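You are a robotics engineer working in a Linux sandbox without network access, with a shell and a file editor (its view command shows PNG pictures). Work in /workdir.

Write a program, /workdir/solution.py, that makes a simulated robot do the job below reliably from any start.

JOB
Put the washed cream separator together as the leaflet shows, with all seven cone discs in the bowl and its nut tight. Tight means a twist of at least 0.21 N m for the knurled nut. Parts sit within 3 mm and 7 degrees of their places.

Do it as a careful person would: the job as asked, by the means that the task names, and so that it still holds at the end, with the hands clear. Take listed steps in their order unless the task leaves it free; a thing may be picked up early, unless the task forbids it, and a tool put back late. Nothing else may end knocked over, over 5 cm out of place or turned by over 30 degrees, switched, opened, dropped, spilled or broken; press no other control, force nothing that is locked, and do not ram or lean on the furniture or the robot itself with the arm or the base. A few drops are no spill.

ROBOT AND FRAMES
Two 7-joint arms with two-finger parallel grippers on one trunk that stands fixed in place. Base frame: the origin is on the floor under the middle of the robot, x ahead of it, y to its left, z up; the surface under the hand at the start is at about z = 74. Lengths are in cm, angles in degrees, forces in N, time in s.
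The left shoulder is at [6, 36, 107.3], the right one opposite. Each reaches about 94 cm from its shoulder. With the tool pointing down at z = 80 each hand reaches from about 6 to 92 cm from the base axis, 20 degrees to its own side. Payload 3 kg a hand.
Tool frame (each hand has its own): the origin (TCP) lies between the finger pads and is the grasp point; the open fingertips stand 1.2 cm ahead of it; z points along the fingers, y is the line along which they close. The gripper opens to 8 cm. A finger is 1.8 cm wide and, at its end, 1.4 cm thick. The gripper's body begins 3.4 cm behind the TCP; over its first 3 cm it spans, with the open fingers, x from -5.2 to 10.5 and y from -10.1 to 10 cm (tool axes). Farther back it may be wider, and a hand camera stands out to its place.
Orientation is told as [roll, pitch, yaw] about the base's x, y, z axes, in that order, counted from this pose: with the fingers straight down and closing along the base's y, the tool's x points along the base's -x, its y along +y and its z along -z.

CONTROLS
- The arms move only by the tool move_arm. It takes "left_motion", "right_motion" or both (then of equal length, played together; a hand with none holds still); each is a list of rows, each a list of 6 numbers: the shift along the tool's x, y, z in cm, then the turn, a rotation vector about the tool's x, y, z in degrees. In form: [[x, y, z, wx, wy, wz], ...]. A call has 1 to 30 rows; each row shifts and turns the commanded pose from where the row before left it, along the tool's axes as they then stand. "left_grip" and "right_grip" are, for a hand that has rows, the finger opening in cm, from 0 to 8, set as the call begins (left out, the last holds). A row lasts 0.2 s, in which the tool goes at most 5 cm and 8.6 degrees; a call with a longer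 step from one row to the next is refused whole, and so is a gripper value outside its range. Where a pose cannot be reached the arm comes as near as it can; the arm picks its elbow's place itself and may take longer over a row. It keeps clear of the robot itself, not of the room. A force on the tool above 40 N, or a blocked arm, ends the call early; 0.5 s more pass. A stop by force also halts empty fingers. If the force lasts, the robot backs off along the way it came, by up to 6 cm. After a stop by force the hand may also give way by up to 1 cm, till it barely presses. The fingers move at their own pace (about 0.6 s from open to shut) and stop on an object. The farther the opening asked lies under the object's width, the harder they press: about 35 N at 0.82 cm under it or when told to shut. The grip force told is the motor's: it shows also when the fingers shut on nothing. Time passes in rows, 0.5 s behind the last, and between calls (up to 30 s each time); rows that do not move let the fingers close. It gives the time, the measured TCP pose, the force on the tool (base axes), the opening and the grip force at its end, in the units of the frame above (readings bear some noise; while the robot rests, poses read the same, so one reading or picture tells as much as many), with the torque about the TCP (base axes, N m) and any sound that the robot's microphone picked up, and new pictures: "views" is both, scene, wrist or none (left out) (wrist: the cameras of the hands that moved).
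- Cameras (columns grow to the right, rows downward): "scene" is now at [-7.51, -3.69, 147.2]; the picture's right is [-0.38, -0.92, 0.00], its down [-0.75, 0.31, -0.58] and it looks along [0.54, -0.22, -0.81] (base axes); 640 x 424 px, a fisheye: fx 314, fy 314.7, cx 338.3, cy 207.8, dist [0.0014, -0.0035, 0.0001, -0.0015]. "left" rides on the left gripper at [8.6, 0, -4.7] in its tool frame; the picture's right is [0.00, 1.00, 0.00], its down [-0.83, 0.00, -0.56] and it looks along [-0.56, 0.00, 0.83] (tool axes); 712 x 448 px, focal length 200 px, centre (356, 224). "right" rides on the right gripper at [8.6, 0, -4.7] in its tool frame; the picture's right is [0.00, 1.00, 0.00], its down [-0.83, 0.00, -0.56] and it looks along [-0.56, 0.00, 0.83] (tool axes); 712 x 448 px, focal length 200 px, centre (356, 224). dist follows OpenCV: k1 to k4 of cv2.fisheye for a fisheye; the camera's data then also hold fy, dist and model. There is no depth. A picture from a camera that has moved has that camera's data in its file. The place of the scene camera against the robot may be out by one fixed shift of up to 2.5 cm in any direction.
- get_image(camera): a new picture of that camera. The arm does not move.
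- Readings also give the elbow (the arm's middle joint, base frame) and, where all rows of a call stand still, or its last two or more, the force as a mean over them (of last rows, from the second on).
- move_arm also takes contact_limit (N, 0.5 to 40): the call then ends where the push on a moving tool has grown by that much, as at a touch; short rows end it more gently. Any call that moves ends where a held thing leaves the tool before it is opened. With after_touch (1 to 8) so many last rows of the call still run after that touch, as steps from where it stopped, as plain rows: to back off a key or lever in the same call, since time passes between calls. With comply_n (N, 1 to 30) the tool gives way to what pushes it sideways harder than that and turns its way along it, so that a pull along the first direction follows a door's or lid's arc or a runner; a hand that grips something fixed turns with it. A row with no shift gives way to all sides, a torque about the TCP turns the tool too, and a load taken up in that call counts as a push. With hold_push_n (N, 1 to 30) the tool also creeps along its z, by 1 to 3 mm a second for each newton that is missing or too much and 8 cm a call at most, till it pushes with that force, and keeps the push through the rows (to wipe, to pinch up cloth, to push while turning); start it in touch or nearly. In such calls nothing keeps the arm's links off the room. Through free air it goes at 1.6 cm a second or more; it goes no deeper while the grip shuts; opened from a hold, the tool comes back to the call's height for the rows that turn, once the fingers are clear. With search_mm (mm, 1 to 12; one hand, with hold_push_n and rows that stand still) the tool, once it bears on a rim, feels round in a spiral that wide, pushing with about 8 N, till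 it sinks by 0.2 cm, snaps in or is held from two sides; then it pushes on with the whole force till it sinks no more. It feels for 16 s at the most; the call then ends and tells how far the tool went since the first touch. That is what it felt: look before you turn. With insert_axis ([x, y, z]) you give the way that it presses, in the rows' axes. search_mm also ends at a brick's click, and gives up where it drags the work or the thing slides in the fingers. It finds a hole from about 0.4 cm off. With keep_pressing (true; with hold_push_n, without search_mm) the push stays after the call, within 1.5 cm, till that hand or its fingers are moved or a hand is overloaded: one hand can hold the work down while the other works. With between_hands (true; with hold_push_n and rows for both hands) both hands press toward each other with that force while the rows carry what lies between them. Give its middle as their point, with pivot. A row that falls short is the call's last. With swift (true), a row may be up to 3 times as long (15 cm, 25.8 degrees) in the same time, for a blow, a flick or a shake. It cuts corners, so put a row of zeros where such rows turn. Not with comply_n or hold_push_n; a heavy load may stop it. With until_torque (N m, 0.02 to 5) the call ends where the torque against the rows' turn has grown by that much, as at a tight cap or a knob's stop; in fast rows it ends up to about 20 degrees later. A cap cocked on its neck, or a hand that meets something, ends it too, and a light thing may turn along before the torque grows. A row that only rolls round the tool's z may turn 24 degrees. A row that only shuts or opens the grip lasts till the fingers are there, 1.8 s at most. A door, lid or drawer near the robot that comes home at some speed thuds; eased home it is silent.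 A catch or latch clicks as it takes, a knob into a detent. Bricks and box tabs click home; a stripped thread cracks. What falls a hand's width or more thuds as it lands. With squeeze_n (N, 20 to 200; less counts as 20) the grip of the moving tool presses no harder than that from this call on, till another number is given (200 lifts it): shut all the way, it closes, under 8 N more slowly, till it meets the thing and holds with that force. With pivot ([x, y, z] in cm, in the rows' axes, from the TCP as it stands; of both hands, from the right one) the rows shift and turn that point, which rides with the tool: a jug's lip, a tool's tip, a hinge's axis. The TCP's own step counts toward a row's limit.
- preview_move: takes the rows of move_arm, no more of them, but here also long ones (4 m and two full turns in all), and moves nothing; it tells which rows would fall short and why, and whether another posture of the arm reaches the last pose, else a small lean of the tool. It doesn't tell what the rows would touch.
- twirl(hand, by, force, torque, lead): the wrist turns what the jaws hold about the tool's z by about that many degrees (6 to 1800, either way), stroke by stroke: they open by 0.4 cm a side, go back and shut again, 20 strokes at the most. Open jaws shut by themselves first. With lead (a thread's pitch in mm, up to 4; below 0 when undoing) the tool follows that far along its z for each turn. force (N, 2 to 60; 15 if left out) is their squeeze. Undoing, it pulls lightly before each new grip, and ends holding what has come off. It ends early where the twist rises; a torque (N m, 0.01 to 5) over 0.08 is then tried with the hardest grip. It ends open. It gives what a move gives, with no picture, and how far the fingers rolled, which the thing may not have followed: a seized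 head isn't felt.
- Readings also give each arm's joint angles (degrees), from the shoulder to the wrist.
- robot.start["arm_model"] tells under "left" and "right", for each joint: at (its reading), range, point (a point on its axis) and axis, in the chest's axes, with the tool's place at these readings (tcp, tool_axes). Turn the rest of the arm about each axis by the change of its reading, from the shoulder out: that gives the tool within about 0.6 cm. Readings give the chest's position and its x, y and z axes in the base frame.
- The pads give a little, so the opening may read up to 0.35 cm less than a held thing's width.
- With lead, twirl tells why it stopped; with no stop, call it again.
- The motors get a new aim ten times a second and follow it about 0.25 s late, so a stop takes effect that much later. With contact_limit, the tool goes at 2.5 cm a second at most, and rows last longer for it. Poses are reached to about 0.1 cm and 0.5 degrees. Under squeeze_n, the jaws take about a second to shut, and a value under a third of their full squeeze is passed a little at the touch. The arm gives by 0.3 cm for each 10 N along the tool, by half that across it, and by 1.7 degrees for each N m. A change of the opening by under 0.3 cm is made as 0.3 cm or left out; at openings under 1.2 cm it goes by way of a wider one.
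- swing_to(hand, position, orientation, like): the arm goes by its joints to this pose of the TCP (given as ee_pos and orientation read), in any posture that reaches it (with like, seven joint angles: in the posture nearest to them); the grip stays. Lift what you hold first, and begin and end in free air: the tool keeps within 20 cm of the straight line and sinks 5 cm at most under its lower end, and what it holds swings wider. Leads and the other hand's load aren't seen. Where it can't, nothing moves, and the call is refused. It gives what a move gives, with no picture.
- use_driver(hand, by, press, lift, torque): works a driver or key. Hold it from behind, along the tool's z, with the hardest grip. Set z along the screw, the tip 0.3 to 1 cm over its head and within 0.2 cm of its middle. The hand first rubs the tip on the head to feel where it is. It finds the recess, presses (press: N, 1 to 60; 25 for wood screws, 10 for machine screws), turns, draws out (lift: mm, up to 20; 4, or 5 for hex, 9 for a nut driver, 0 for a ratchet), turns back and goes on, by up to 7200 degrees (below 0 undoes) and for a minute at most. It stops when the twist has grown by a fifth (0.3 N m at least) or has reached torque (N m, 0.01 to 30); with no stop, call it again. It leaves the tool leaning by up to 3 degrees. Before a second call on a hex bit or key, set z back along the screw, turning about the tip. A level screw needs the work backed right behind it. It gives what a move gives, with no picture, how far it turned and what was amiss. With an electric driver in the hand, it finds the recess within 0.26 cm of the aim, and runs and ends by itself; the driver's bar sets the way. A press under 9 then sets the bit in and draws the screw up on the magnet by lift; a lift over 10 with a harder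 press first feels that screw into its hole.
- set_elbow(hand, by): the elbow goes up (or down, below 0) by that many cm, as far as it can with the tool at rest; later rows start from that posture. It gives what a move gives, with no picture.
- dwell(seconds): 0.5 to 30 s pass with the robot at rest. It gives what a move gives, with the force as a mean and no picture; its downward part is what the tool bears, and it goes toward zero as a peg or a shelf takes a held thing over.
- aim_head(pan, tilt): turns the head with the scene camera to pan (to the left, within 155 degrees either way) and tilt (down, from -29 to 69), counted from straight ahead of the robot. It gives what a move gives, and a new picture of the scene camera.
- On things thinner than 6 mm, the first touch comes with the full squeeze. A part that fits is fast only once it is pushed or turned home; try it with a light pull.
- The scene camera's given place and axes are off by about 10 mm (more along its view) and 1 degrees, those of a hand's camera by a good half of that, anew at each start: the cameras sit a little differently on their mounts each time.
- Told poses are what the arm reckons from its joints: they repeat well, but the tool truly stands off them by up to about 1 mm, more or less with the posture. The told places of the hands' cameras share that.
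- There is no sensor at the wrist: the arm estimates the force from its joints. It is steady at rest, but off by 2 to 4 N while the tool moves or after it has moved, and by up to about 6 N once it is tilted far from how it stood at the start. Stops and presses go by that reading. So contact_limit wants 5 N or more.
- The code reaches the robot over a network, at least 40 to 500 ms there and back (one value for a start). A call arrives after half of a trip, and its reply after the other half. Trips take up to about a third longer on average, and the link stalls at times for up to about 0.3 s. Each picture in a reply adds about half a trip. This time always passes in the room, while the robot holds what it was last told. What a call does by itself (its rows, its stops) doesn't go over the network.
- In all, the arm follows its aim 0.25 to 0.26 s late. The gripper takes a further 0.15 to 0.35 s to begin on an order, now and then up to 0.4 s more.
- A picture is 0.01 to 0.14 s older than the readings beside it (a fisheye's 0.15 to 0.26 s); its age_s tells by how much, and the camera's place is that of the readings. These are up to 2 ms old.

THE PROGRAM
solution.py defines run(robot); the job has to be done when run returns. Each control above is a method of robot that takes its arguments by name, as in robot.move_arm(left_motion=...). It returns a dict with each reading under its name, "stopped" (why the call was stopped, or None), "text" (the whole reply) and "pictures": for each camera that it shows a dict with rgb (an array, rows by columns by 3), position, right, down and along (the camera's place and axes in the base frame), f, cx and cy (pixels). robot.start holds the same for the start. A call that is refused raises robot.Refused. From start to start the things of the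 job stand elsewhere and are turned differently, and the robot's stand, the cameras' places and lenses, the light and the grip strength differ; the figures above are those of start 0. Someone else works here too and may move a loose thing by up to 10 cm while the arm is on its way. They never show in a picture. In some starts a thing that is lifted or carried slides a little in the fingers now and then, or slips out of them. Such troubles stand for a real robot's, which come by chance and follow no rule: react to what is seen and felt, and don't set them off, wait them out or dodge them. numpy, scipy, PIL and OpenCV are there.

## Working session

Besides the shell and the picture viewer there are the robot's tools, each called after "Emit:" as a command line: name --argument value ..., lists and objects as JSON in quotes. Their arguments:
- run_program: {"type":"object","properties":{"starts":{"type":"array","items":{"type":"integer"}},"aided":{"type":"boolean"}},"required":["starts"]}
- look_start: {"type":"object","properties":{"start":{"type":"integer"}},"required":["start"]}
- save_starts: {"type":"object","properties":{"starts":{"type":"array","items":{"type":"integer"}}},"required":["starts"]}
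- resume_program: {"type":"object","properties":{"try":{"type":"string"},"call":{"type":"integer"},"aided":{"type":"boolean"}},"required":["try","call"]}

Start 0 reads:
t: 0.0
left_ee_pos: [53.95, 26.02, 111.61]
left_orientation: [0.0, 0.0, 0.0]
left_ft_force: [0.0, 0.0, 0.0]
left_wrist_torque: [0.0, 0.0, 0.0]
left_gripper_width: 8.0
left_gripper_force: 0.0
left_joint angles: [6.1, -11.8, 5.4, 125.1, 1.2, 66.7, 10.8]
left_elbow: [7.49, 35.1, 139.88]
right_ee_pos: [55.93, -17.65, 103.52]
right_orientation: [0.0, 0.0, 0.0]
right_ft_force: [0.0, 0.0, 0.0]
right_wrist_torque: [0.0, 0.0, 0.0]
right_gripper_width: 8.0
right_gripper_force: 0.0
right_joint angles: [12.3, -0.5, 7.8, 124.6, 0.1, 55.9, 20.1]
right_elbow: [13.5, -33.21, 139.02]
chest position: [-0.0, -0.0, 107.3]
chest axes: [[1.0, 0.0, 0.0], [0.0, 1.0, 0.0], [0.0, 0.0, 1.0]]
head pan, tilt: [-22.5, 54.3]
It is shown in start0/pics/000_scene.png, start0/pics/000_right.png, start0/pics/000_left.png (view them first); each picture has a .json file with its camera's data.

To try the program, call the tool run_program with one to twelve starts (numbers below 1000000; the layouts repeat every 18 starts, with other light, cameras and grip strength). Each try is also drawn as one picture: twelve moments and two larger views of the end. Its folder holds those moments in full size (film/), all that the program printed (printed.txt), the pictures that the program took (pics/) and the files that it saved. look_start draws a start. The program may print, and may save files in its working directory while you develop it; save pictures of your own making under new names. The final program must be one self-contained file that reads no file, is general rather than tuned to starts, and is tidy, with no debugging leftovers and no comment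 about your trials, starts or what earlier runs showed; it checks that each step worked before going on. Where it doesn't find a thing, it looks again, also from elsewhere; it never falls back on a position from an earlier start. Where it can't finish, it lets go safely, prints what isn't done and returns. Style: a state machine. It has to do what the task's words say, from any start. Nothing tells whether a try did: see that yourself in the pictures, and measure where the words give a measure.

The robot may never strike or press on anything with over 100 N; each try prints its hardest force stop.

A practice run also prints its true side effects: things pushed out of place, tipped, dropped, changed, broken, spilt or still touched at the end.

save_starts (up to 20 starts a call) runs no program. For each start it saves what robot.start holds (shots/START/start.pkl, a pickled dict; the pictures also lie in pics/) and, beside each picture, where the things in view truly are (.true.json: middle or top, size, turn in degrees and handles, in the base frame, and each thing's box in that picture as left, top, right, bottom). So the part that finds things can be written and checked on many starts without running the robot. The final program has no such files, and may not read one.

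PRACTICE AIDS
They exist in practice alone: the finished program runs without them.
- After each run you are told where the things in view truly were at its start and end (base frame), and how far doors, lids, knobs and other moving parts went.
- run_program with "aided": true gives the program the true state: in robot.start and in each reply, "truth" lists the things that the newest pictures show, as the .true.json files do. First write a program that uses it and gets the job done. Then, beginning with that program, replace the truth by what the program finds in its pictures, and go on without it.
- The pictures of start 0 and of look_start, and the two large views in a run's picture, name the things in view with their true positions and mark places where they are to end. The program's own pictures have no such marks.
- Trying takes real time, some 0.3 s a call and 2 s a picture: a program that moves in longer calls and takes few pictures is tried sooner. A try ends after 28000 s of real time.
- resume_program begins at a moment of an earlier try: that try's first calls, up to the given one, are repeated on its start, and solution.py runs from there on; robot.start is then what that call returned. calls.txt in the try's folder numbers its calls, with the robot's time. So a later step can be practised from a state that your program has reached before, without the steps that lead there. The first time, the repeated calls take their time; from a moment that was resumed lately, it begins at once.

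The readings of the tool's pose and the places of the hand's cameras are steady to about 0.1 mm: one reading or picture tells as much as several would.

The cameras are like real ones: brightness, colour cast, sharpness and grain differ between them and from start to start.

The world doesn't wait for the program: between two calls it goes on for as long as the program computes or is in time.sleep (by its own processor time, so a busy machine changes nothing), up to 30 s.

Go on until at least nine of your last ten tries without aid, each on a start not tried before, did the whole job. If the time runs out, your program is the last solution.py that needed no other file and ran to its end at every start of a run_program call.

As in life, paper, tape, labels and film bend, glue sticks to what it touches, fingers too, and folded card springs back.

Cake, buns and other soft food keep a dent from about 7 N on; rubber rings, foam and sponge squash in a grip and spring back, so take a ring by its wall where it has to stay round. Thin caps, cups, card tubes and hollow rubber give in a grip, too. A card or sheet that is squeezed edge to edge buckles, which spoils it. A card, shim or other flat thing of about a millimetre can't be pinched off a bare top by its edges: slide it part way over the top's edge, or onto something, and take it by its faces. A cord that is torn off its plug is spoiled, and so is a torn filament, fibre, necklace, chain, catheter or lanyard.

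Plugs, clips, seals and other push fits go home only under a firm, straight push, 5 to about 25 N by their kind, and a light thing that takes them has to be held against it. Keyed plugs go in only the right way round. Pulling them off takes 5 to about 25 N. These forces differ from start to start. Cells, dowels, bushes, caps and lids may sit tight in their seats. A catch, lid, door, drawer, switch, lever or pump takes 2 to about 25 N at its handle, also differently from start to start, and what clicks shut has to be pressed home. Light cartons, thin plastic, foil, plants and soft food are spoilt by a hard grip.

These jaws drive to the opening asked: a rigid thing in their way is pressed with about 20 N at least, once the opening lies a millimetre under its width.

```bash
cd /workdir; ls -laR . | head -50; cat start0/pics/*.json; nproc; free -g; python3 -c "import cv2, scipy, numpy; print(cv2.__version__, scipy.__version__, numpy.__version__)"
```

```text
.:
total 16
drwxr-xr-x  4 agent agent 4096 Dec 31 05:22 .
drwxr-xr-x 22 root  root  4096 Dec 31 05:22 ..
drwxr-xr-x  2 agent agent 4096 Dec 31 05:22 pics
drwxr-xr-x  3 agent agent 4096 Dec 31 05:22 start0

./pics:
total 8
drwxr-xr-x 2 agent agent 4096 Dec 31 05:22 .
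drwxr-xr-x 4 agent agent 4096 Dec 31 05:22 ..

./start0:
total 12
drwxr-xr-x 3 agent agent 4096 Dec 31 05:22 .
drwxr-xr-x 4 agent agent 4096 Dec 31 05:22 ..
drwxr-xr-x 2 agent agent 4096 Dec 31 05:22 pics

./start0/pics:
total 1248
drwxr-xr-x 2 agent agent   4096 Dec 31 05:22 .
drwxr-xr-x 3 agent agent   4096 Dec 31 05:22 ..
-rw-r--r-- 1 agent agent    192 Jan  1  1970 000_left.json
-rw-r--r-- 1 agent agent 397479 Jan  1  1970 000_left.png
-rw-r--r-- 1 agent agent    195 Jan  1  1970 000_right.json
-rw-r--r-- 1 agent agent 454259 Jan  1  1970 000_right.png
-rw-r--r-- 1 agent agent    269 Jan  1  1970 000_scene.json
-rw-r--r-- 1 agent agent 398675 Jan  1  1970 000_scene.png
{"position": [45.33, 25.93, 116.38], "right": [0.0006, 1.0, 0.0008], "down": [0.8268, -0.001, 0.5625], "along": [0.5625, 0.0003, -0.8268], "f": 199.8, "cx": 356.0, "cy": 224.0, "age_s": 0.113}{"position": [47.44, -17.65, 108.29], "right": [0.0006, 1.0, 0.0004], "down": [0.8271, -0.0008, 0.5622], "along": [0.5622, -0.0001, -0.8271], "f": 199.8, "cx": 356.0, "cy": 224.0, "age_s": 0.118}{"position": [-7.51, -3.69, 147.2], "right": [-0.3834, -0.9236, 0.0], "down": [-0.75, 0.3113, -0.5836], "along": [0.539, -0.2238, -0.812], "f": 314.0, "cx": 338.3, "cy": 207.8, "fy": 314.7, "dist": [0.0014, -0.0035, 0.0001, -0.0015], "model": "fisheye", "age_s": 0.217}2
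               total        used        free      shared  buff/cache   available
Mem:               3           0           3           0           0           3
Swap:              0           0           0
4.12.0 1.16.1 2.3.5
```

View /workdir/start0/pics/000_scene.png

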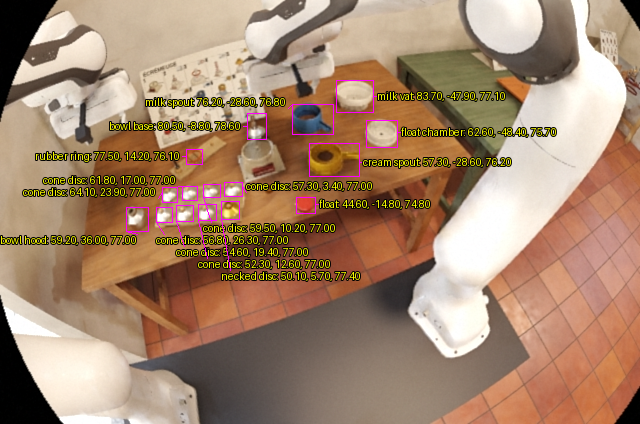

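View /workdir/start0/pics/000_right.png

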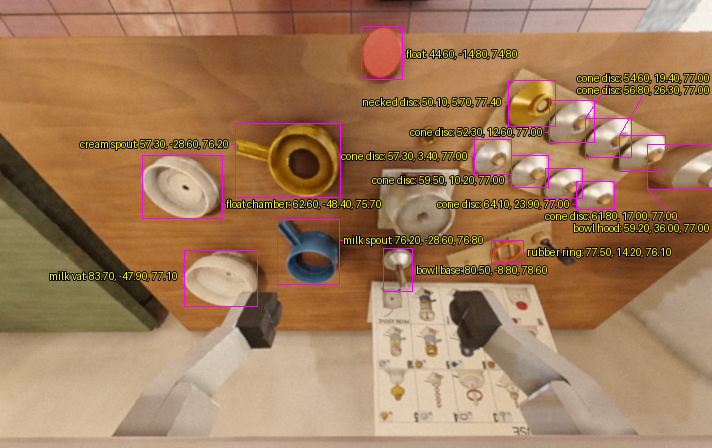

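View /workdir/start0/pics/000_left.png

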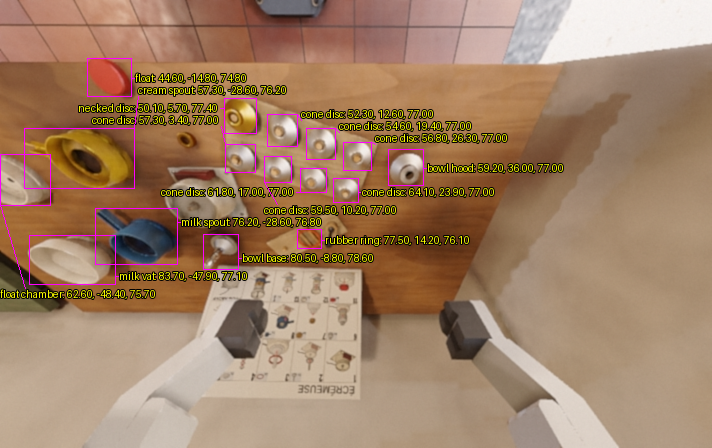

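Emit:
save_starts --starts '[0,1,2,3,4,5,6,7,8,9,10,11,12,13,14,15,16,17]'

```text
shots/0: start.pkl, pics/000_scene.true.json, pics/000_right.true.json, pics/000_left.true.json
shots/1: start.pkl, pics/000_scene.true.json, pics/000_right.true.json, pics/000_left.true.json
shots/2: start.pkl, pics/000_scene.true.json, pics/000_right.true.json, pics/000_left.true.json
shots/3: start.pkl, pics/000_scene.true.json, pics/000_right.true.json, pics/000_left.true.json
shots/4: start.pkl, pics/000_scene.true.json, pics/000_right.true.json, pics/000_left.true.json
shots/5: start.pkl, pics/000_scene.true.json, pics/000_right.true.json, pics/000_left.true.json
shots/6: start.pkl, pics/000_scene.true.json, pics/000_right.true.json, pics/000_left.true.json
shots/7: start.pkl, pics/000_scene.true.json, pics/000_right.true.json, pics/000_left.true.json
shots/8: start.pkl, pics/000_scene.true.json, pics/000_right.true.json, pics/000_left.true.json
shots/9: start.pkl, pics/000_scene.true.json, pics/000_right.true.json, pics/000_left.true.json
shots/10: start.pkl, pics/000_scene.true.json, pics/000_right.true.json, pics/000_left.true.json
shots/11: start.pkl, pics/000_scene.true.json, pics/000_right.true.json, pics/000_left.true.json
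shots/12: start.pkl, pics/000_scene.true.json, pics/000_right.true.json, pics/000_left.true.json
shots/13: start.pkl, pics/000_scene.true.json, pics/000_right.true.json, pics/000_left.true.json
shots/14: start.pkl, pics/000_scene.true.json, pics/000_right.true.json, pics/000_left.true.json
shots/15: start.pkl, pics/000_scene.true.json, pics/000_right.true.json, pics/000_left.true.json
shots/16: start.pkl, pics/000_scene.true.json, pics/000_right.true.json, pics/000_left.true.json
shots/17: start.pkl, pics/000_scene.true.json, pics/000_right.true.json, pics/000_left.true.json
```

Emit:
look_start --start 1

```text
t: 0.0
left_ee_pos: [61.27, 32.98, 107.12]
left_orientation: [0.0, 0.0, 0.0]
left_ft_force: [0.0, 0.0, 0.0]
left_wrist_torque: [0.0, 0.0, 0.0]
left_gripper_width: 8.01
left_gripper_force: 0.1
left_joint angles: [3.2, 1.0, 0.0, 117.3, 0.0, 61.7, 3.2]
left_elbow: [14.79, 35.51, 138.7]
right_ee_pos: [56.18, -17.65, 105.3]
right_orientation: [0.0, 0.0, 0.0]
right_ft_force: [0.0, 0.0, 0.0]
right_wrist_torque: [0.0, 0.0, 0.0]
right_gripper_width: 8.01
right_gripper_force: 0.0
right_joint angles: [16.0, -1.2, 4.1, 122.7, 0.1, 58.5, 20.0]
right_elbow: [13.1, -33.3, 139.08]
chest position: [0.0, 0.0, 107.3]
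chest axes: [[1.0, 0.0, 0.0], [0.0, 1.0, 0.0], [0.0, 0.0, 1.0]]
head pan, tilt: [5.3, 52.0]
pictures: runs/002_start1/pics/000_scene.png, runs/002_start1/pics/000_right.png, runs/002_start1/pics/000_left.png
```

```bash
cd /workdir; ls -R shots/0 runs; cat shots/0/pics/000_scene.true.json; echo; cat shots/0/pics/000_right.true.json; python3 -c "
import pickle
d=pickle.load(open('shots/0/start.pkl','rb'))
for k,v in d.items():
    if k!='pictures': print(k, v)
    else:
        for c,p in v.items(): print(c,{a:(b if a!='rgb' else b.shape) for a,b in p.items()})
"
```

```text
runs:
002_start1

runs/002_start1:
pics

runs/002_start1/pics:
000_left.json
000_left.png
000_right.json
000_right.png
000_scene.json
000_scene.png

shots/0:
pics
start.pkl

shots/0/pics:
000_left.json
000_left.png
000_left.true.json
000_right.json
000_right.png
000_right.true.json
000_scene.json
000_scene.png
000_scene.true.json
{"time_s": 0.0, "things": [{"name": "bowl base", "centre": [80.5, -8.8, 78.6], "size": [6.6, 6.6, 9.2], "yaw": 111.0, "tilt": 0, "foot_top_z": [74.0, 83.2], "box": [247, 113, 266, 139]}, {"name": "rubber ring", "centre": [77.5, 14.2, 76.1], "size": [6.0, 6.0, 0.5], "yaw": -61.0, "tilt": 0, "foot_top_z": [75.9, 76.4], "box": [186, 149, 202, 164]}, {"name": "cone disc", "centre": [64.1, 23.9, 77.0], "size": [5.4, 5.4, 1.7], "yaw": -108.0, "tilt": 0, "foot_top_z": [76.1, 77.8], "box": [162, 187, 177, 202]}, {"name": "cone disc", "centre": [61.8, 17.0, 77.0], "size": [5.4, 5.4, 1.7], "yaw": -108.0, "tilt": 0, "foot_top_z": [76.1, 77.8], "box": [182, 186, 197, 200]}, {"name": "cone disc", "centre": [59.5, 10.2, 77.0], "size": [5.4, 5.4, 1.7], "yaw": -108.0, "tilt": 0, "foot_top_z": [76.1, 77.8], "box": [203, 184, 220, 197]}, {"name": "cone disc", "centre": [57.3, 3.4, 77.0], "size":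 [5.4, 5.4, 1.7], "yaw": -108.0, "tilt": 0, "foot_top_z": [76.1, 77.8], "box": [224, 182, 242, 196]}, {"name": "cone disc", "centre": [56.8, 26.3, 77.0], "size": [5.4, 5.4, 1.7], "yaw": -108.0, "tilt": 0, "foot_top_z": [76.1, 77.8], "box": [156, 207, 172, 222]}, {"name": "cone disc", "centre": [54.6, 19.4, 77.0], "size": [5.4, 5.4, 1.7], "yaw": -108.0, "tilt": 0, "foot_top_z": [76.1, 77.8], "box": [176, 205, 193, 221]}, {"name": "cone disc", "centre": [52.3, 12.6, 77.0], "size": [5.4, 5.4, 1.7], "yaw": -108.0, "tilt": 0, "foot_top_z": [76.1, 77.8], "box": [198, 204, 216, 220]}, {"name": "necked disc", "centre": [50.1, 5.7, 77.4], "size": [5.4, 5.4, 2.6], "yaw": -108.0, "tilt": 0, "foot_top_z": [76.1, 78.7], "box": [221, 201, 239, 219]}, {"name": "bowl hood", "centre": [59.2, 36.0, 77.0], "size": [6.4, 6.4, 6.1], "yaw": 12.0, "tilt": 0, "foot_top_z": [74.0, 80.1], "box": [126, 207, 148, 231]}, {"name": "milk spout", "centre": [76.2, -28.6, 76.8], "size": [15.8, 10.8, 5.7], "yaw": -152.0, "tilt": 0, "foot_top_z": [74.0, 79.7], "box": [292, 104, 333, 134]}, {"name": "cream spout", "centre": [57.3, -28.6, 76.2], "size": [15.8, 10.8, 4.4], "yaw": -104.0, "tilt": 0, "foot_top_z": [74.0, 78.4], "box": [309, 143, 359, 176]}, {"name": "float chamber", "centre": [62.6, -48.4, 75.7], "size": [10.8, 10.8, 3.4], "yaw": 15.0, "tilt": 0, "foot_top_z": [74.0, 77.4], "box": [366, 120, 397, 147]}, {"name": "float", "centre": [44.6, -14.8, 74.8], "size": [5.0, 5.0, 1.6], "yaw": -1.0, "tilt": 0, "foot_top_z": [74.0, 75.6], "box": [296, 197, 315, 213]}, {"name": "milk vat", "centre": [83.7, -47.9, 77.1], "size": [13.8, 13.8, 6.2], "yaw": -72.0, "tilt": 0, "foot_top_z": [74.0, 80.2], "box": [336, 80, 373, 112]}]}
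{"time_s": 0.0, "things": [{"name": "bowl base", "centre": [80.5, -8.8, 78.6], "size": [6.6, 6.6, 9.2], "yaw": 111.0, "tilt": 0, "foot_top_z": [74.0, 83.2], "box": [383, 248, 412, 291]}, {"name": "rubber ring", "centre": [77.5, 14.2, 76.1], "size": [6.0, 6.0, 0.5], "yaw": -61.0, "tilt": 0, "foot_top_z": [75.9, 76.4], "box": [491, 240, 523, 263]}, {"name": "cone disc", "centre": [64.1, 23.9, 77.0], "size": [5.4, 5.4, 1.7], "yaw": -108.0, "tilt": 0, "foot_top_z": [76.1, 77.8], "box": [576, 181, 614, 209]}, {"name": "cone disc", "centre": [61.8, 17.0, 77.0], "size": [5.4, 5.4, 1.7], "yaw": -108.0, "tilt": 0, "foot_top_z": [76.1, 77.8], "box": [545, 168, 582, 198]}, {"name": "cone disc", "centre": [59.5, 10.2, 77.0], "size": [5.4, 5.4, 1.7], "yaw": -108.0, "tilt": 0, "foot_top_z": [76.1, 77.8], "box": [511, 155, 548, 187]}, {"name": "cone disc", "centre": [57.3, 3.4, 77.0], "size": [5.4, 5.4, 1.7], "yaw": -108.0, "tilt": 0, "foot_top_z": [76.1, 77.8], "box": [474, 139, 511, 174]}, {"name": "cone disc", "centre": [56.8, 26.3, 77.0], "size": [5.4, 5.4, 1.7], "yaw": -108.0, "tilt": 0, "foot_top_z": [76.1, 77.8], "box": [619, 135, 665, 171]}, {"name": "cone disc", "centre": [54.6, 19.4, 77.0], "size": [5.4, 5.4, 1.7], "yaw": -108.0, "tilt": 0, "foot_top_z": [76.1, 77.8], "box": [585, 118, 631, 157]}, {"name": "cone disc", "centre": [52.3, 12.6, 77.0], "size": [5.4, 5.4, 1.7], "yaw": -108.0, "tilt": 0, "foot_top_z": [76.1, 77.8], "box": [549, 100, 594, 142]}, {"name": "necked disc", "centre": [50.1, 5.7, 77.4], "size": [5.4, 5.4, 2.6], "yaw": -108.0, "tilt": 0, "foot_top_z": [76.1, 78.7], "box": [508, 80, 555, 126]}, {"name": "bowl hood", "centre": [59.2, 36.0, 77.0], "size": [6.4, 6.4, 6.1], "yaw": 12.0, "tilt": 0, "foot_top_z": [74.0, 80.1], "box": [647, 144, 712, 189]}, {"name":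 "milk spout", "centre": [76.2, -28.6, 76.8], "size": [15.8, 10.8, 5.7], "yaw": -152.0, "tilt": 0, "foot_top_z": [74.0, 79.7], "box": [277, 219, 339, 284]}, {"name": "cream spout", "centre": [57.3, -28.6, 76.2], "size": [15.8, 10.8, 4.4], "yaw": -104.0, "tilt": 0, "foot_top_z": [74.0, 78.4], "box": [235, 123, 340, 197]}, {"name": "float chamber", "centre": [62.6, -48.4, 75.7], "size": [10.8, 10.8, 3.4], "yaw": 15.0, "tilt": 0, "foot_top_z": [74.0, 77.4], "box": [142, 155, 222, 218]}, {"name": "float", "centre": [44.6, -14.8, 74.8], "size": [5.0, 5.0, 1.6], "yaw": -1.0, "tilt": 0, "foot_top_z": [74.0, 75.6], "box": [361, 26, 402, 79]}, {"name": "milk vat", "centre": [83.7, -47.9, 77.1], "size": [13.8, 13.8, 6.2], "yaw": -72.0, "tilt": 0, "foot_top_z": [74.0, 80.2], "box": [184, 250, 257, 306]}]}stopped None
text t: 0.0
left_ee_pos: [53.95, 26.02, 111.61]
left_orientation: [0.0, 0.0, 0.0]
left_ft_force: [0.0, 0.0, 0.0]
left_wrist_torque: [0.0, 0.0, 0.0]
left_gripper_width: 8.0
left_gripper_force: 0.0
left_joint angles: [6.1, -11.8, 5.4, 125.1, 1.2, 66.7, 10.8]
left_elbow: [7.49, 35.1, 139.88]
right_ee_pos: [55.93, -17.65, 103.52]
right_orientation: [0.0, 0.0, 0.0]
right_ft_force: [0.0, 0.0, 0.0]
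right_wrist_torque: [0.0, 0.0, 0.0]
right_gripper_width: 8.0
right_gripper_force: 0.0
right_joint angles: [12.3, -0.5, 7.8, 124.6, 0.1, 55.9, 20.1]
right_elbow: [13.5, -33.21, 139.02]
chest position: [-0.0, -0.0, 107.3]
chest axes: [[1.0, 0.0, 0.0], [0.0, 1.0, 0.0], [0.0, 0.0, 1.0]]
head pan, tilt: [-22.5, 54.3]
t 0.0
left_ee_pos [53.95, 26.02, 111.61]
left_orientation [0.0, 0.0, 0.0]
left_ft_force [0.0, 0.0, 0.0]
left_wrist_torque [0.0, 0.0, 0.0]
left_gripper_width 8.0
left_gripper_force 0.0
left_joint angles [6.1, -11.8, 5.4, 125.1, 1.2, 66.7, 10.8]
left_elbow [7.49, 35.1, 139.88]
right_ee_pos [55.93, -17.65, 103.52]
right_orientation [0.0, 0.0, 0.0]
right_ft_force [0.0, 0.0, 0.0]
right_wrist_torque [0.0, 0.0, 0.0]
right_gripper_width 8.0
right_gripper_force 0.0
right_joint angles [12.3, -0.5, 7.8, 124.6, 0.1, 55.9, 20.1]
right_elbow [13.5, -33.21, 139.02]
chest position [-0.0, -0.0, 107.3]
chest axes [[1.0, 0.0, 0.0], [0.0, 1.0, 0.0], [0.0, 0.0, 1.0]]
head pan, tilt [-22.5, 54.3]
scene {'position': array([ -7.51,  -3.69, 147.2 ]), 'right': array([-0.3834, -0.9236,  0.    ]), 'down': array([-0.75  ,  0.3113, -0.5836]), 'along': array([ 0.539 , -0.2238, -0.812 ]), 'f': 314.0, 'cx': 338.3, 'cy': 207.8, 'fy': 314.7, 'dist': array([ 0.0014, -0.0035,  0.0001, -0.0015]), 'model': 'fisheye', 'age_s': 0.217, 'rgb': (424, 640, 3)}
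right {'position': array([ 47.44, -17.65, 108.29]), 'right': array([6.e-04, 1.e+00, 4.e-04]), 'down': array([ 8.271e-01, -8.000e-04,  5.622e-01]), 'along': array([ 5.622e-01, -1.000e-04, -8.271e-01]), 'f': 199.8, 'cx': 356.0, 'cy': 224.0, 'age_s': 0.118, 'rgb': (448, 712, 3)}
left {'position': array([ 45.33,  25.93, 116.38]), 'right': array([6.e-04, 1.e+00, 8.e-04]), 'down': array([ 0.8268, -0.001 ,  0.5625]), 'along': array([ 5.625e-01,  3.000e-04, -8.268e-01]), 'f': 199.8, 'cx': 356.0, 'cy': 224.0, 'age_s': 0.113, 'rgb': (448, 712, 3)}
arm_model {'left': {'at': [6.05, -11.81, 5.35, 125.05, 1.18, 66.7, 10.8], 'range': [[-164.0, 164.0], [-99.0, 99.0], [-164.0, 164.0], [6.0, 174.0], [-164.0, 164.0], [-33.0, 179.0], [-209.0, 119.0]], 'point': [[6.0, 36.0, 0.0], [6.0, 36.0, 0.0], [-0.43, 36.68, 30.93], [7.48, 35.07, 32.61], [45.3, 27.67, 25.01], [45.3, 27.67, 25.01], [53.94, 26.02, 14.31]], 'axis': [[0.0, 0.0, -1.0], [0.1054, 0.9944, 0.0], [0.2035, -0.0216, -0.9788], [0.1957, 0.9805, 0.0191], [-0.9022, 0.1724, 0.3954], [0.1878, 0.9822, 0.0002], [-0.0002, -0.0002, 1.0]], 'slides': [False, False, False, False, False, False, False], 'tcp': [53.95, 26.02, 4.31], 'tool_axes': [[-1.0, 0.0004, -0.0002], [0.0004, 1.0, 0.0002], [0.0002, 0.0002, -1.0]]}, 'right': {'at': [12.34, -0.47, 7.8, 124.64, 0.07, 55.85, 20.12], 'range': [[-164.0, 164.0], [-99.0, 99.0], [-164.0, 164.0], [6.0, 174.0], [-164.0, 164.0], [-33.0, 179.0], [-209.0, 119.0]], 'point': [[6.0, -36.0, 0.0], [6.0, -36.0, 0.0], [5.75, -36.06, 31.6], [13.49, -33.21, 31.67], [47.68, -20.69, 16.92], [47.68, -20.69, 16.92], [55.94, -17.67, 6.22]], 'axis': [[0.0, 0.0, 1.0], [-0.2138, 0.9769, 0.0], [-0.008, -0.0017, 1.0], [-0.3444, 0.9388, -0.0011], [0.7769, 0.2844, -0.5617], [-0.3437, 0.9391, 0.0], [-0.0004, -0.0002, -1.0]], 'slides':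 [False, False, False, False, False, False, False], 'tcp': [55.93, -17.67, -3.78], 'tool_axes': [[-1.0, 0.0003, 0.0004], [0.0003, 1.0, -0.0002], [-0.0004, -0.0002, -1.0]]}}
```

View /workdir/runs/002_start1/pics/000_scene.png

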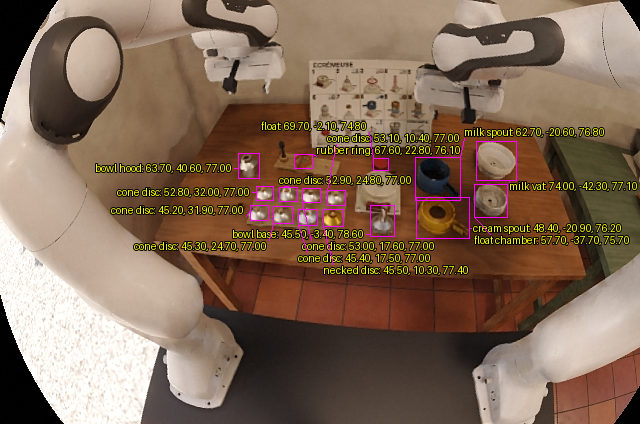

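View /workdir/runs/002_start1/pics/000_right.png

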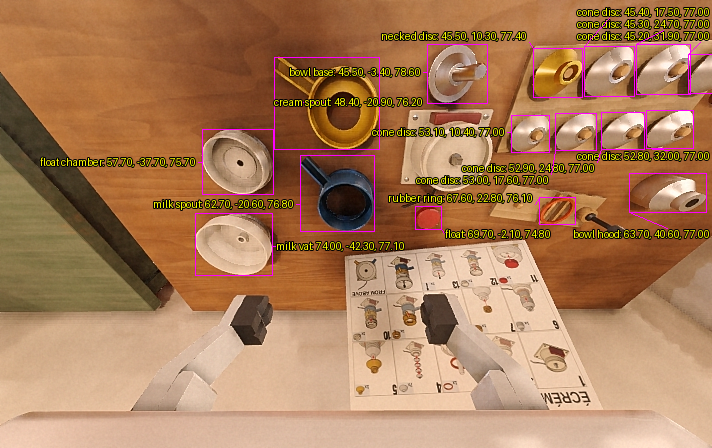

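```bash
cd /workdir; cat > tab.py <<'E'
import json,pickle
for s in range(18):
    d=pickle.load(open(f'shots/{s}/start.pkl','rb'))
    print('=== start',s,d['left_ee_pos'],d['right_ee_pos'],d['head pan, tilt'], d['chest position'])
    seen={}
    for c in ['scene','left','right']:
        for t in json.load(open(f'shots/{s}/pics/000_{c}.true.json'))['things']:
            seen[(t['name'],tuple(t['centre']))]=t
    for t in seen.values():
        print('  ',t['name'],t['centre'],t['size'],t['yaw'],t['tilt'],t['foot_top_z'],{k:v for k,v in t.items() if k not in('name','centre','size','yaw','tilt','foot_top_z','box')})
E
python3 tab.py | head -130
python3 - <<'E'
import pickle,numpy as np,cv2
ims=[pickle.load(open(f'/workdir/shots/{s}/start.pkl','rb'))['pictures']['scene']['rgb'] for s in range(18)]
for k in range(2):
    m=np.vstack([np.hstack(ims[9*k+3*r:9*k+3*r+3]) for r in range(3)])
    cv2.imwrite(f'/workdir/pics/scenes{k}.png',m[...,::-1])
E
```

```text
=== start 0 [53.95, 26.02, 111.61] [55.93, -17.65, 103.52] [-22.5, 54.3] [-0.0, -0.0, 107.3]
   bowl base [80.5, -8.8, 78.6] [6.6, 6.6, 9.2] 111.0 0 [74.0, 83.2] {}
   rubber ring [77.5, 14.2, 76.1] [6.0, 6.0, 0.5] -61.0 0 [75.9, 76.4] {}
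   cone disc [64.1, 23.9, 77.0] [5.4, 5.4, 1.7] -108.0 0 [76.1, 77.8] {}
   cone disc [61.8, 17.0, 77.0] [5.4, 5.4, 1.7] -108.0 0 [76.1, 77.8] {}
   cone disc [59.5, 10.2, 77.0] [5.4, 5.4, 1.7] -108.0 0 [76.1, 77.8] {}
   cone disc [57.3, 3.4, 77.0] [5.4, 5.4, 1.7] -108.0 0 [76.1, 77.8] {}
   cone disc [56.8, 26.3, 77.0] [5.4, 5.4, 1.7] -108.0 0 [76.1, 77.8] {}
   cone disc [54.6, 19.4, 77.0] [5.4, 5.4, 1.7] -108.0 0 [76.1, 77.8] {}
   cone disc [52.3, 12.6, 77.0] [5.4, 5.4, 1.7] -108.0 0 [76.1, 77.8] {}
   necked disc [50.1, 5.7, 77.4] [5.4, 5.4, 2.6] -108.0 0 [76.1, 78.7] {}
   bowl hood [59.2, 36.0, 77.0] [6.4, 6.4, 6.1] 12.0 0 [74.0, 80.1] {}
   milk spout [76.2, -28.6, 76.8] [15.8, 10.8, 5.7] -152.0 0 [74.0, 79.7] {}
   cream spout [57.3, -28.6, 76.2] [15.8, 10.8, 4.4] -104.0 0 [74.0, 78.4] {}
   float chamber [62.6, -48.4, 75.7] [10.8, 10.8, 3.4] 15.0 0 [74.0, 77.4] {}
   float [44.6, -14.8, 74.8] [5.0, 5.0, 1.6] -1.0 0 [74.0, 75.6] {}
   milk vat [83.7, -47.9, 77.1] [13.8, 13.8, 6.2] -72.0 0 [74.0, 80.2] {}
=== start 1 [61.27, 32.98, 107.12] [56.18, -17.65, 105.3] [5.3, 52.0] [0.0, 0.0, 107.3]
   bowl base [45.5, -3.4, 78.6] [6.6, 6.6, 9.2] 160.0 0 [74.0, 83.2] {}
   rubber ring [67.6, 22.8, 76.1] [6.0, 6.0, 0.5] -99.0 0 [75.9, 76.4] {}
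   cone disc [52.8, 32.0, 77.0] [5.4, 5.4, 1.7] -89.0 0 [76.1, 77.8] {}
   cone disc [52.9, 24.8, 77.0] [5.4, 5.4, 1.7] -89.0 0 [76.1, 77.8] {}
   cone disc [53.0, 17.6, 77.0] [5.4, 5.4, 1.7] -89.0 0 [76.1, 77.8] {}
   cone disc [53.1, 10.4, 77.0] [5.4, 5.4, 1.7] -89.0 0 [76.1, 77.8] {}
   cone disc [45.2, 31.9, 77.0] [5.4, 5.4, 1.7] -89.0 0 [76.1, 77.8] {}
   cone disc [45.3, 24.7, 77.0] [5.4, 5.4, 1.7] -89.0 0 [76.1, 77.8] {}
   cone disc [45.4, 17.5, 77.0] [5.4, 5.4, 1.7] -89.0 0 [76.1, 77.8] {}
   necked disc [45.5, 10.3, 77.4] [5.4, 5.4, 2.6] -89.0 0 [76.1, 78.7] {}
   bowl hood [63.7, 40.6, 77.0] [6.4, 6.4, 6.1] -91.0 0 [74.0, 80.1] {}
   milk spout [62.7, -20.6, 76.8] [15.8, 10.8, 5.7] -139.0 0 [74.0, 79.7] {}
   cream spout [48.4, -20.9, 76.2] [15.8, 10.8, 4.4] -123.0 0 [74.0, 78.4] {}
   float chamber [57.7, -37.7, 75.7] [10.8, 10.8, 3.4] 90.0 0 [74.0, 77.4] {}
   float [69.7, -2.1, 74.8] [5.0, 5.0, 1.6] 68.0 0 [74.0, 75.6] {}
   milk vat [74.0, -42.3, 77.1] [13.8, 13.8, 6.2] -112.0 0 [74.0, 80.2] {}
=== start 2 [57.94, 31.65, 110.01] [56.61, -20.12, 101.11] [-6.4, 50.5] [-0.01, 0.02, 107.29]
   bowl base [54.6, -5.7, 78.6] [6.6, 6.6, 9.2] 171.0 0 [74.0, 83.2] {}
   rubber ring [78.6, 19.3, 76.1] [6.0, 6.0, 0.5] -64.0 0 [75.9, 76.4] {}
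   cone disc [64.2, 33.7, 77.0] [5.4, 5.4, 1.7] -89.0 0 [76.1, 77.8] {}
   cone disc [64.4, 26.5, 77.0] [5.4, 5.4, 1.7] -89.0 0 [76.1, 77.8] {}
   cone disc [64.6, 19.3, 77.0] [5.4, 5.4, 1.7] -89.0 0 [76.1, 77.8] {}
   cone disc [64.7, 12.1, 77.0] [5.4, 5.4, 1.7] -89.0 0 [76.1, 77.8] {}
   cone disc [56.6, 33.6, 77.0] [5.4, 5.4, 1.7] -89.0 0 [76.1, 77.8] {}
   cone disc [56.8, 26.4, 77.0] [5.4, 5.4, 1.7] -89.0 0 [76.1, 77.8] {}
   cone disc [57.0, 19.2, 77.0] [5.4, 5.4, 1.7] -89.0 0 [76.1, 77.8] {}
   necked disc [57.1, 12.0, 77.4] [5.4, 5.4, 2.6] -89.0 0 [76.1, 78.7] {}
   bowl hood [57.9, 44.5, 77.0] [6.4, 6.4, 6.1] -35.0 0 [74.0, 80.1] {}
   milk spout [78.3, -21.1, 76.8] [15.8, 10.8, 5.7] 76.0 0 [74.0, 79.7] {}
   cream spout [59.5, -25.4, 76.2] [15.8, 10.8, 4.4] -140.0 0 [74.0, 78.4] {}
   float chamber [61.9, -47.6, 75.7] [10.8, 10.8, 3.4] 88.0 0 [74.0, 77.4] {}
   float [47.8, 9.9, 74.8] [5.0, 5.0, 1.6] 87.0 0 [74.0, 75.6] {}
   milk vat [78.6, -42.3, 77.1] [13.8, 13.8, 6.2] 79.0 0 [74.0, 80.2] {}
=== start 3 [54.77, 27.93, 107.09] [56.07, -11.55, 110.92] [-25.7, 68.8] [-0.01, 0.0, 107.29]
   bowl base [65.6, 2.8, 78.6] [6.6, 6.6, 9.2] 129.0 0 [74.0, 83.2] {}
   rubber ring [63.7, 22.3, 76.1] [6.0, 6.0, 0.5] -89.0 0 [75.9, 76.4] {}
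   cone disc [47.5, 39.0, 77.0] [5.4, 5.4, 1.7] -85.0 0 [76.1, 77.8] {}
   cone disc [48.1, 31.9, 77.0] [5.4, 5.4, 1.7] -85.0 0 [76.1, 77.8] {}
   cone disc [48.7, 24.7, 77.0] [5.4, 5.4, 1.7] -85.0 0 [76.1, 77.8] {}
   cone disc [49.3, 17.5, 77.0] [5.4, 5.4, 1.7] -85.0 0 [76.1, 77.8] {}
   cone disc [39.9, 38.4, 77.0] [5.4, 5.4, 1.7] -85.0 0 [76.1, 77.8] {}
   cone disc [40.5, 31.2, 77.0] [5.4, 5.4, 1.7] -85.0 0 [76.1, 77.8] {}
   cone disc [41.1, 24.0, 77.0] [5.4, 5.4, 1.7] -85.0 0 [76.1, 77.8] {}
   necked disc [41.8, 16.9, 77.4] [5.4, 5.4, 2.6] -85.0 0 [76.1, 78.7] {}
   bowl hood [60.8, 39.3, 77.0] [6.4, 6.4, 6.1] 86.0 0 [74.0, 80.1] {}
   milk spout [61.6, -15.1, 76.8] [15.8, 10.8, 5.7] -73.0 0 [74.0, 79.7] {}
   cream spout [42.3, -26.1, 76.2] [15.8, 10.8, 4.4] -91.0 0 [74.0, 78.4] {}
   float chamber [38.9, -43.8, 75.7] [10.8, 10.8, 3.4] 48.0 0 [74.0, 77.4] {}
   float [32.0, -6.6, 74.8] [5.0, 5.0, 1.6] 128.0 0 [74.0, 75.6] {}
   milk vat [59.3, -36.1, 77.1] [13.8, 13.8, 6.2] 113.0 0 [74.0, 80.2] {}
=== start 4 [58.03, 31.0, 103.32] [61.03, -28.94, 102.63] [13.4, 37.2] [-0.0, -0.01, 107.3]
   bowl base [89.2, 16.4, 78.6] [6.6, 6.6, 9.2] 88.0 0 [74.0, 83.2] {}
   rubber ring [78.7, 11.3, 76.1] [6.0, 6.0, 0.5] -93.0 0 [75.9, 76.4] {}
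   cone disc [63.3, 27.2, 77.0] [5.4, 5.4, 1.7] -86.0 0 [76.1, 77.8] {}
   cone disc [63.8, 20.0, 77.0] [5.4, 5.4, 1.7] -86.0 0 [76.1, 77.8] {}
   cone disc [64.3, 12.8, 77.0] [5.4, 5.4, 1.7] -86.0 0 [76.1, 77.8] {}
   cone disc [64.8, 5.7, 77.0] [5.4, 5.4, 1.7] -86.0 0 [76.1, 77.8] {}
   cone disc [55.7, 26.7, 77.0] [5.4, 5.4, 1.7] -86.0 0 [76.1, 77.8] {}
   cone disc [56.2, 19.5, 77.0] [5.4, 5.4, 1.7] -86.0 0 [76.1, 77.8] {}
   cone disc [56.7, 12.3, 77.0] [5.4, 5.4, 1.7] -86.0 0 [76.1, 77.8] {}
   necked disc [57.2, 5.2, 77.4] [5.4, 5.4, 2.6] -86.0 0 [76.1, 78.7] {}
   bowl hood [81.7, 30.7, 77.0] [6.4, 6.4, 6.1] 152.0 0 [74.0, 80.1] {}
   milk spout [75.4, -25.4, 76.8] [15.8, 10.8, 5.7] -92.0 0 [74.0, 79.7] {}
   cream spout [59.9, -33.1, 76.2] [15.8, 10.8, 4.4] -71.0 0 [74.0, 78.4] {}
   float chamber [62.2, -60.7, 75.7] [10.8, 10.8, 3.4] -135.0 0 [74.0, 77.4] {}
   float [78.0, -12.8, 74.8] [5.0, 5.0, 1.6] 82.0 0 [74.0, 75.6] {}
   milk vat [83.7, -48.0, 77.1] [13.8, 13.8, 6.2] 178.0 0 [74.0, 80.2] {}
=== start 5 [46.13, 31.03, 101.63] [62.55, -19.84, 109.45] [2.0, 51.0] [-0.02, -0.0, 107.3]
   bowl base [83.5, 7.4, 78.6] [6.6, 6.6, 9.2] -4.0 0 [74.0, 83.2] {}
   rubber ring [74.2, 21.7, 76.1] [6.0, 6.0, 0.5] -89.0 0 [75.9, 76.4] {}
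   cone disc [61.6, 33.2, 77.0] [5.4, 5.4, 1.7] -87.0 0 [76.1, 77.8] {}
   cone disc [62.0, 26.1, 77.0] [5.4, 5.4, 1.7] -87.0 0 [76.1, 77.8] {}
   cone disc [62.4, 18.9, 77.0] [5.4, 5.4, 1.7] -87.0 0 [76.1, 77.8] {}
   cone disc [62.8, 11.7, 77.0] [5.4, 5.4, 1.7] -87.0 0 [76.1, 77.8] {}
   cone disc [54.0, 32.8, 77.0] [5.4, 5.4, 1.7] -87.0 0 [76.1, 77.8] {}
   cone disc [54.4, 25.6, 77.0] [5.4, 5.4, 1.7] -87.0 0 [76.1, 77.8] {}
   cone disc [54.8, 18.4, 77.0] [5.4, 5.4, 1.7] -87.0 0 [76.1, 77.8] {}
   necked disc [55.2, 11.3, 77.4] [5.4, 5.4, 2.6] -87.0 0 [76.1, 78.7] {}
   bowl hood [83.0, 41.9, 77.0] [6.4, 6.4, 6.1] -72.0 0 [74.0, 80.1] {}
   milk spout [77.5, -13.3, 76.8] [15.8, 10.8, 5.7] -107.0 0 [74.0, 79.7] {}
   cream spout [59.2, -26.1, 76.2] [15.8, 10.8, 4.4] 81.0 0 [74.0, 78.4] {}
   float chamber [55.9, -42.9, 75.7] [10.8, 10.8, 3.4] 74.0 0 [74.0, 77.4] {}
   float [47.8, -25.7, 74.8] [5.0, 5.0, 1.6] 161.0 0 [74.0, 75.6] {}
   milk vat [75.0, -34.8, 77.1] [13.8, 13.8, 6.2] -3.0 0 [74.0, 80.2] {}
=== start 6 [54.13, 32.69, 110.23] [51.82, -15.08, 101.8] [-5.0, 50.6] [0.01, 0.02, 107.3]
   bowl base [87.8, 4.2, 78.6] [6.6, 6.6, 9.2] -47.0 0 [74.0, 83.2] {}
   rubber ring [81.1, 28.7, 76.1] [6.0, 6.0, 0.5] -91.0 0 [75.9, 76.4] {}
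   cone disc [66.3, 37.5, 77.0] [5.4, 5.4, 1.7] -80.0 0 [76.1, 77.8] {}
   cone disc [67.5, 30.5, 77.0] [5.4, 5.4, 1.7] -80.0 0 [76.1, 77.8] {}
   cone disc [68.8, 23.4, 77.0] [5.4, 5.4, 1.7] -80.0 0 [76.1, 77.8] {}
   cone disc [70.1, 16.3, 77.0] [5.4, 5.4, 1.7] -80.0 0 [76.1, 77.8] {}
   cone disc [58.8, 36.2, 77.0] [5.4, 5.4, 1.7] -80.0 0 [76.1, 77.8] {}
   cone disc [60.1, 29.1, 77.0] [5.4, 5.4, 1.7] -80.0 0 [76.1, 77.8] {}
   cone disc [61.3, 22.0, 77.0] [5.4, 5.4, 1.7] -80.0 0 [76.1, 77.8] {}
   necked disc [62.6, 14.9, 77.4] [5.4, 5.4, 2.6] -80.0 0 [76.1, 78.7] {}
   bowl hood [90.9, 52.9, 77.0] [6.4, 6.4, 6.1] 61.0 0 [74.0, 80.1] {}
   milk spout [77.8, -13.6, 76.8] [15.8, 10.8, 5.7] -142.0 0 [74.0, 79.7] {}
   cream spout [59.4, -4.0, 76.2] [15.8, 10.8, 4.4] 91.0 0 [74.0, 78.4] {}
   float chamber [64.6, -41.0, 75.7] [10.8, 10.8, 3.4] -178.0 0 [74.0, 77.4] {}
   float [59.5, -22.2, 74.8] [5.0, 5.0, 1.6] -152.0 0 [74.0, 75.6] {}
   milk vat [84.2, -36.0, 77.1] [13.8, 13.8, 6.2] 100.0 0 [74.0, 80.2] {}
=== start 7 [56.12, 23.89, 103.76] [55.66, -21.12, 102.18] [1.5, 44.5] [-0.01, -0.01, 107.32]
   bowl base [80.1, -9.1, 78.6] [6.6, 6.6, 9.2] -82.0 0 [74.0, 83.2] {}
   rubber ring [76.3, 20.0, 76.1] [6.0, 6.0, 0.5] -96.0 0 [75.9, 76.4] {}
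   cone disc [65.1, 30.8, 77.0] [5.4, 5.4, 1.7] -92.0 0 [76.1, 77.8] {}
   cone disc [64.8, 23.6, 77.0] [5.4, 5.4, 1.7] -92.0 0 [76.1, 77.8] {}
   cone disc [64.5, 16.4, 77.0] [5.4, 5.4, 1.7] -92.0 0 [76.1, 77.8] {}
   cone disc [64.2, 9.2, 77.0] [5.4, 5.4, 1.7] -92.0 0 [76.1, 77.8] {}
   cone disc [57.5, 31.1, 77.0] [5.4, 5.4, 1.7] -92.0 0 [76.1, 77.8] {}
   cone disc [57.2, 23.9, 77.0] [5.4, 5.4, 1.7] -92.0 0 [76.1, 77.8] {}
   cone disc [56.9, 16.7, 77.0] [5.4, 5.4, 1.7] -92.0 0 [76.1, 77.8] {}
   necked disc [56.6, 9.5, 77.4] [5.4, 5.4, 2.6] -92.0 0 [76.1, 78.7] {}
```

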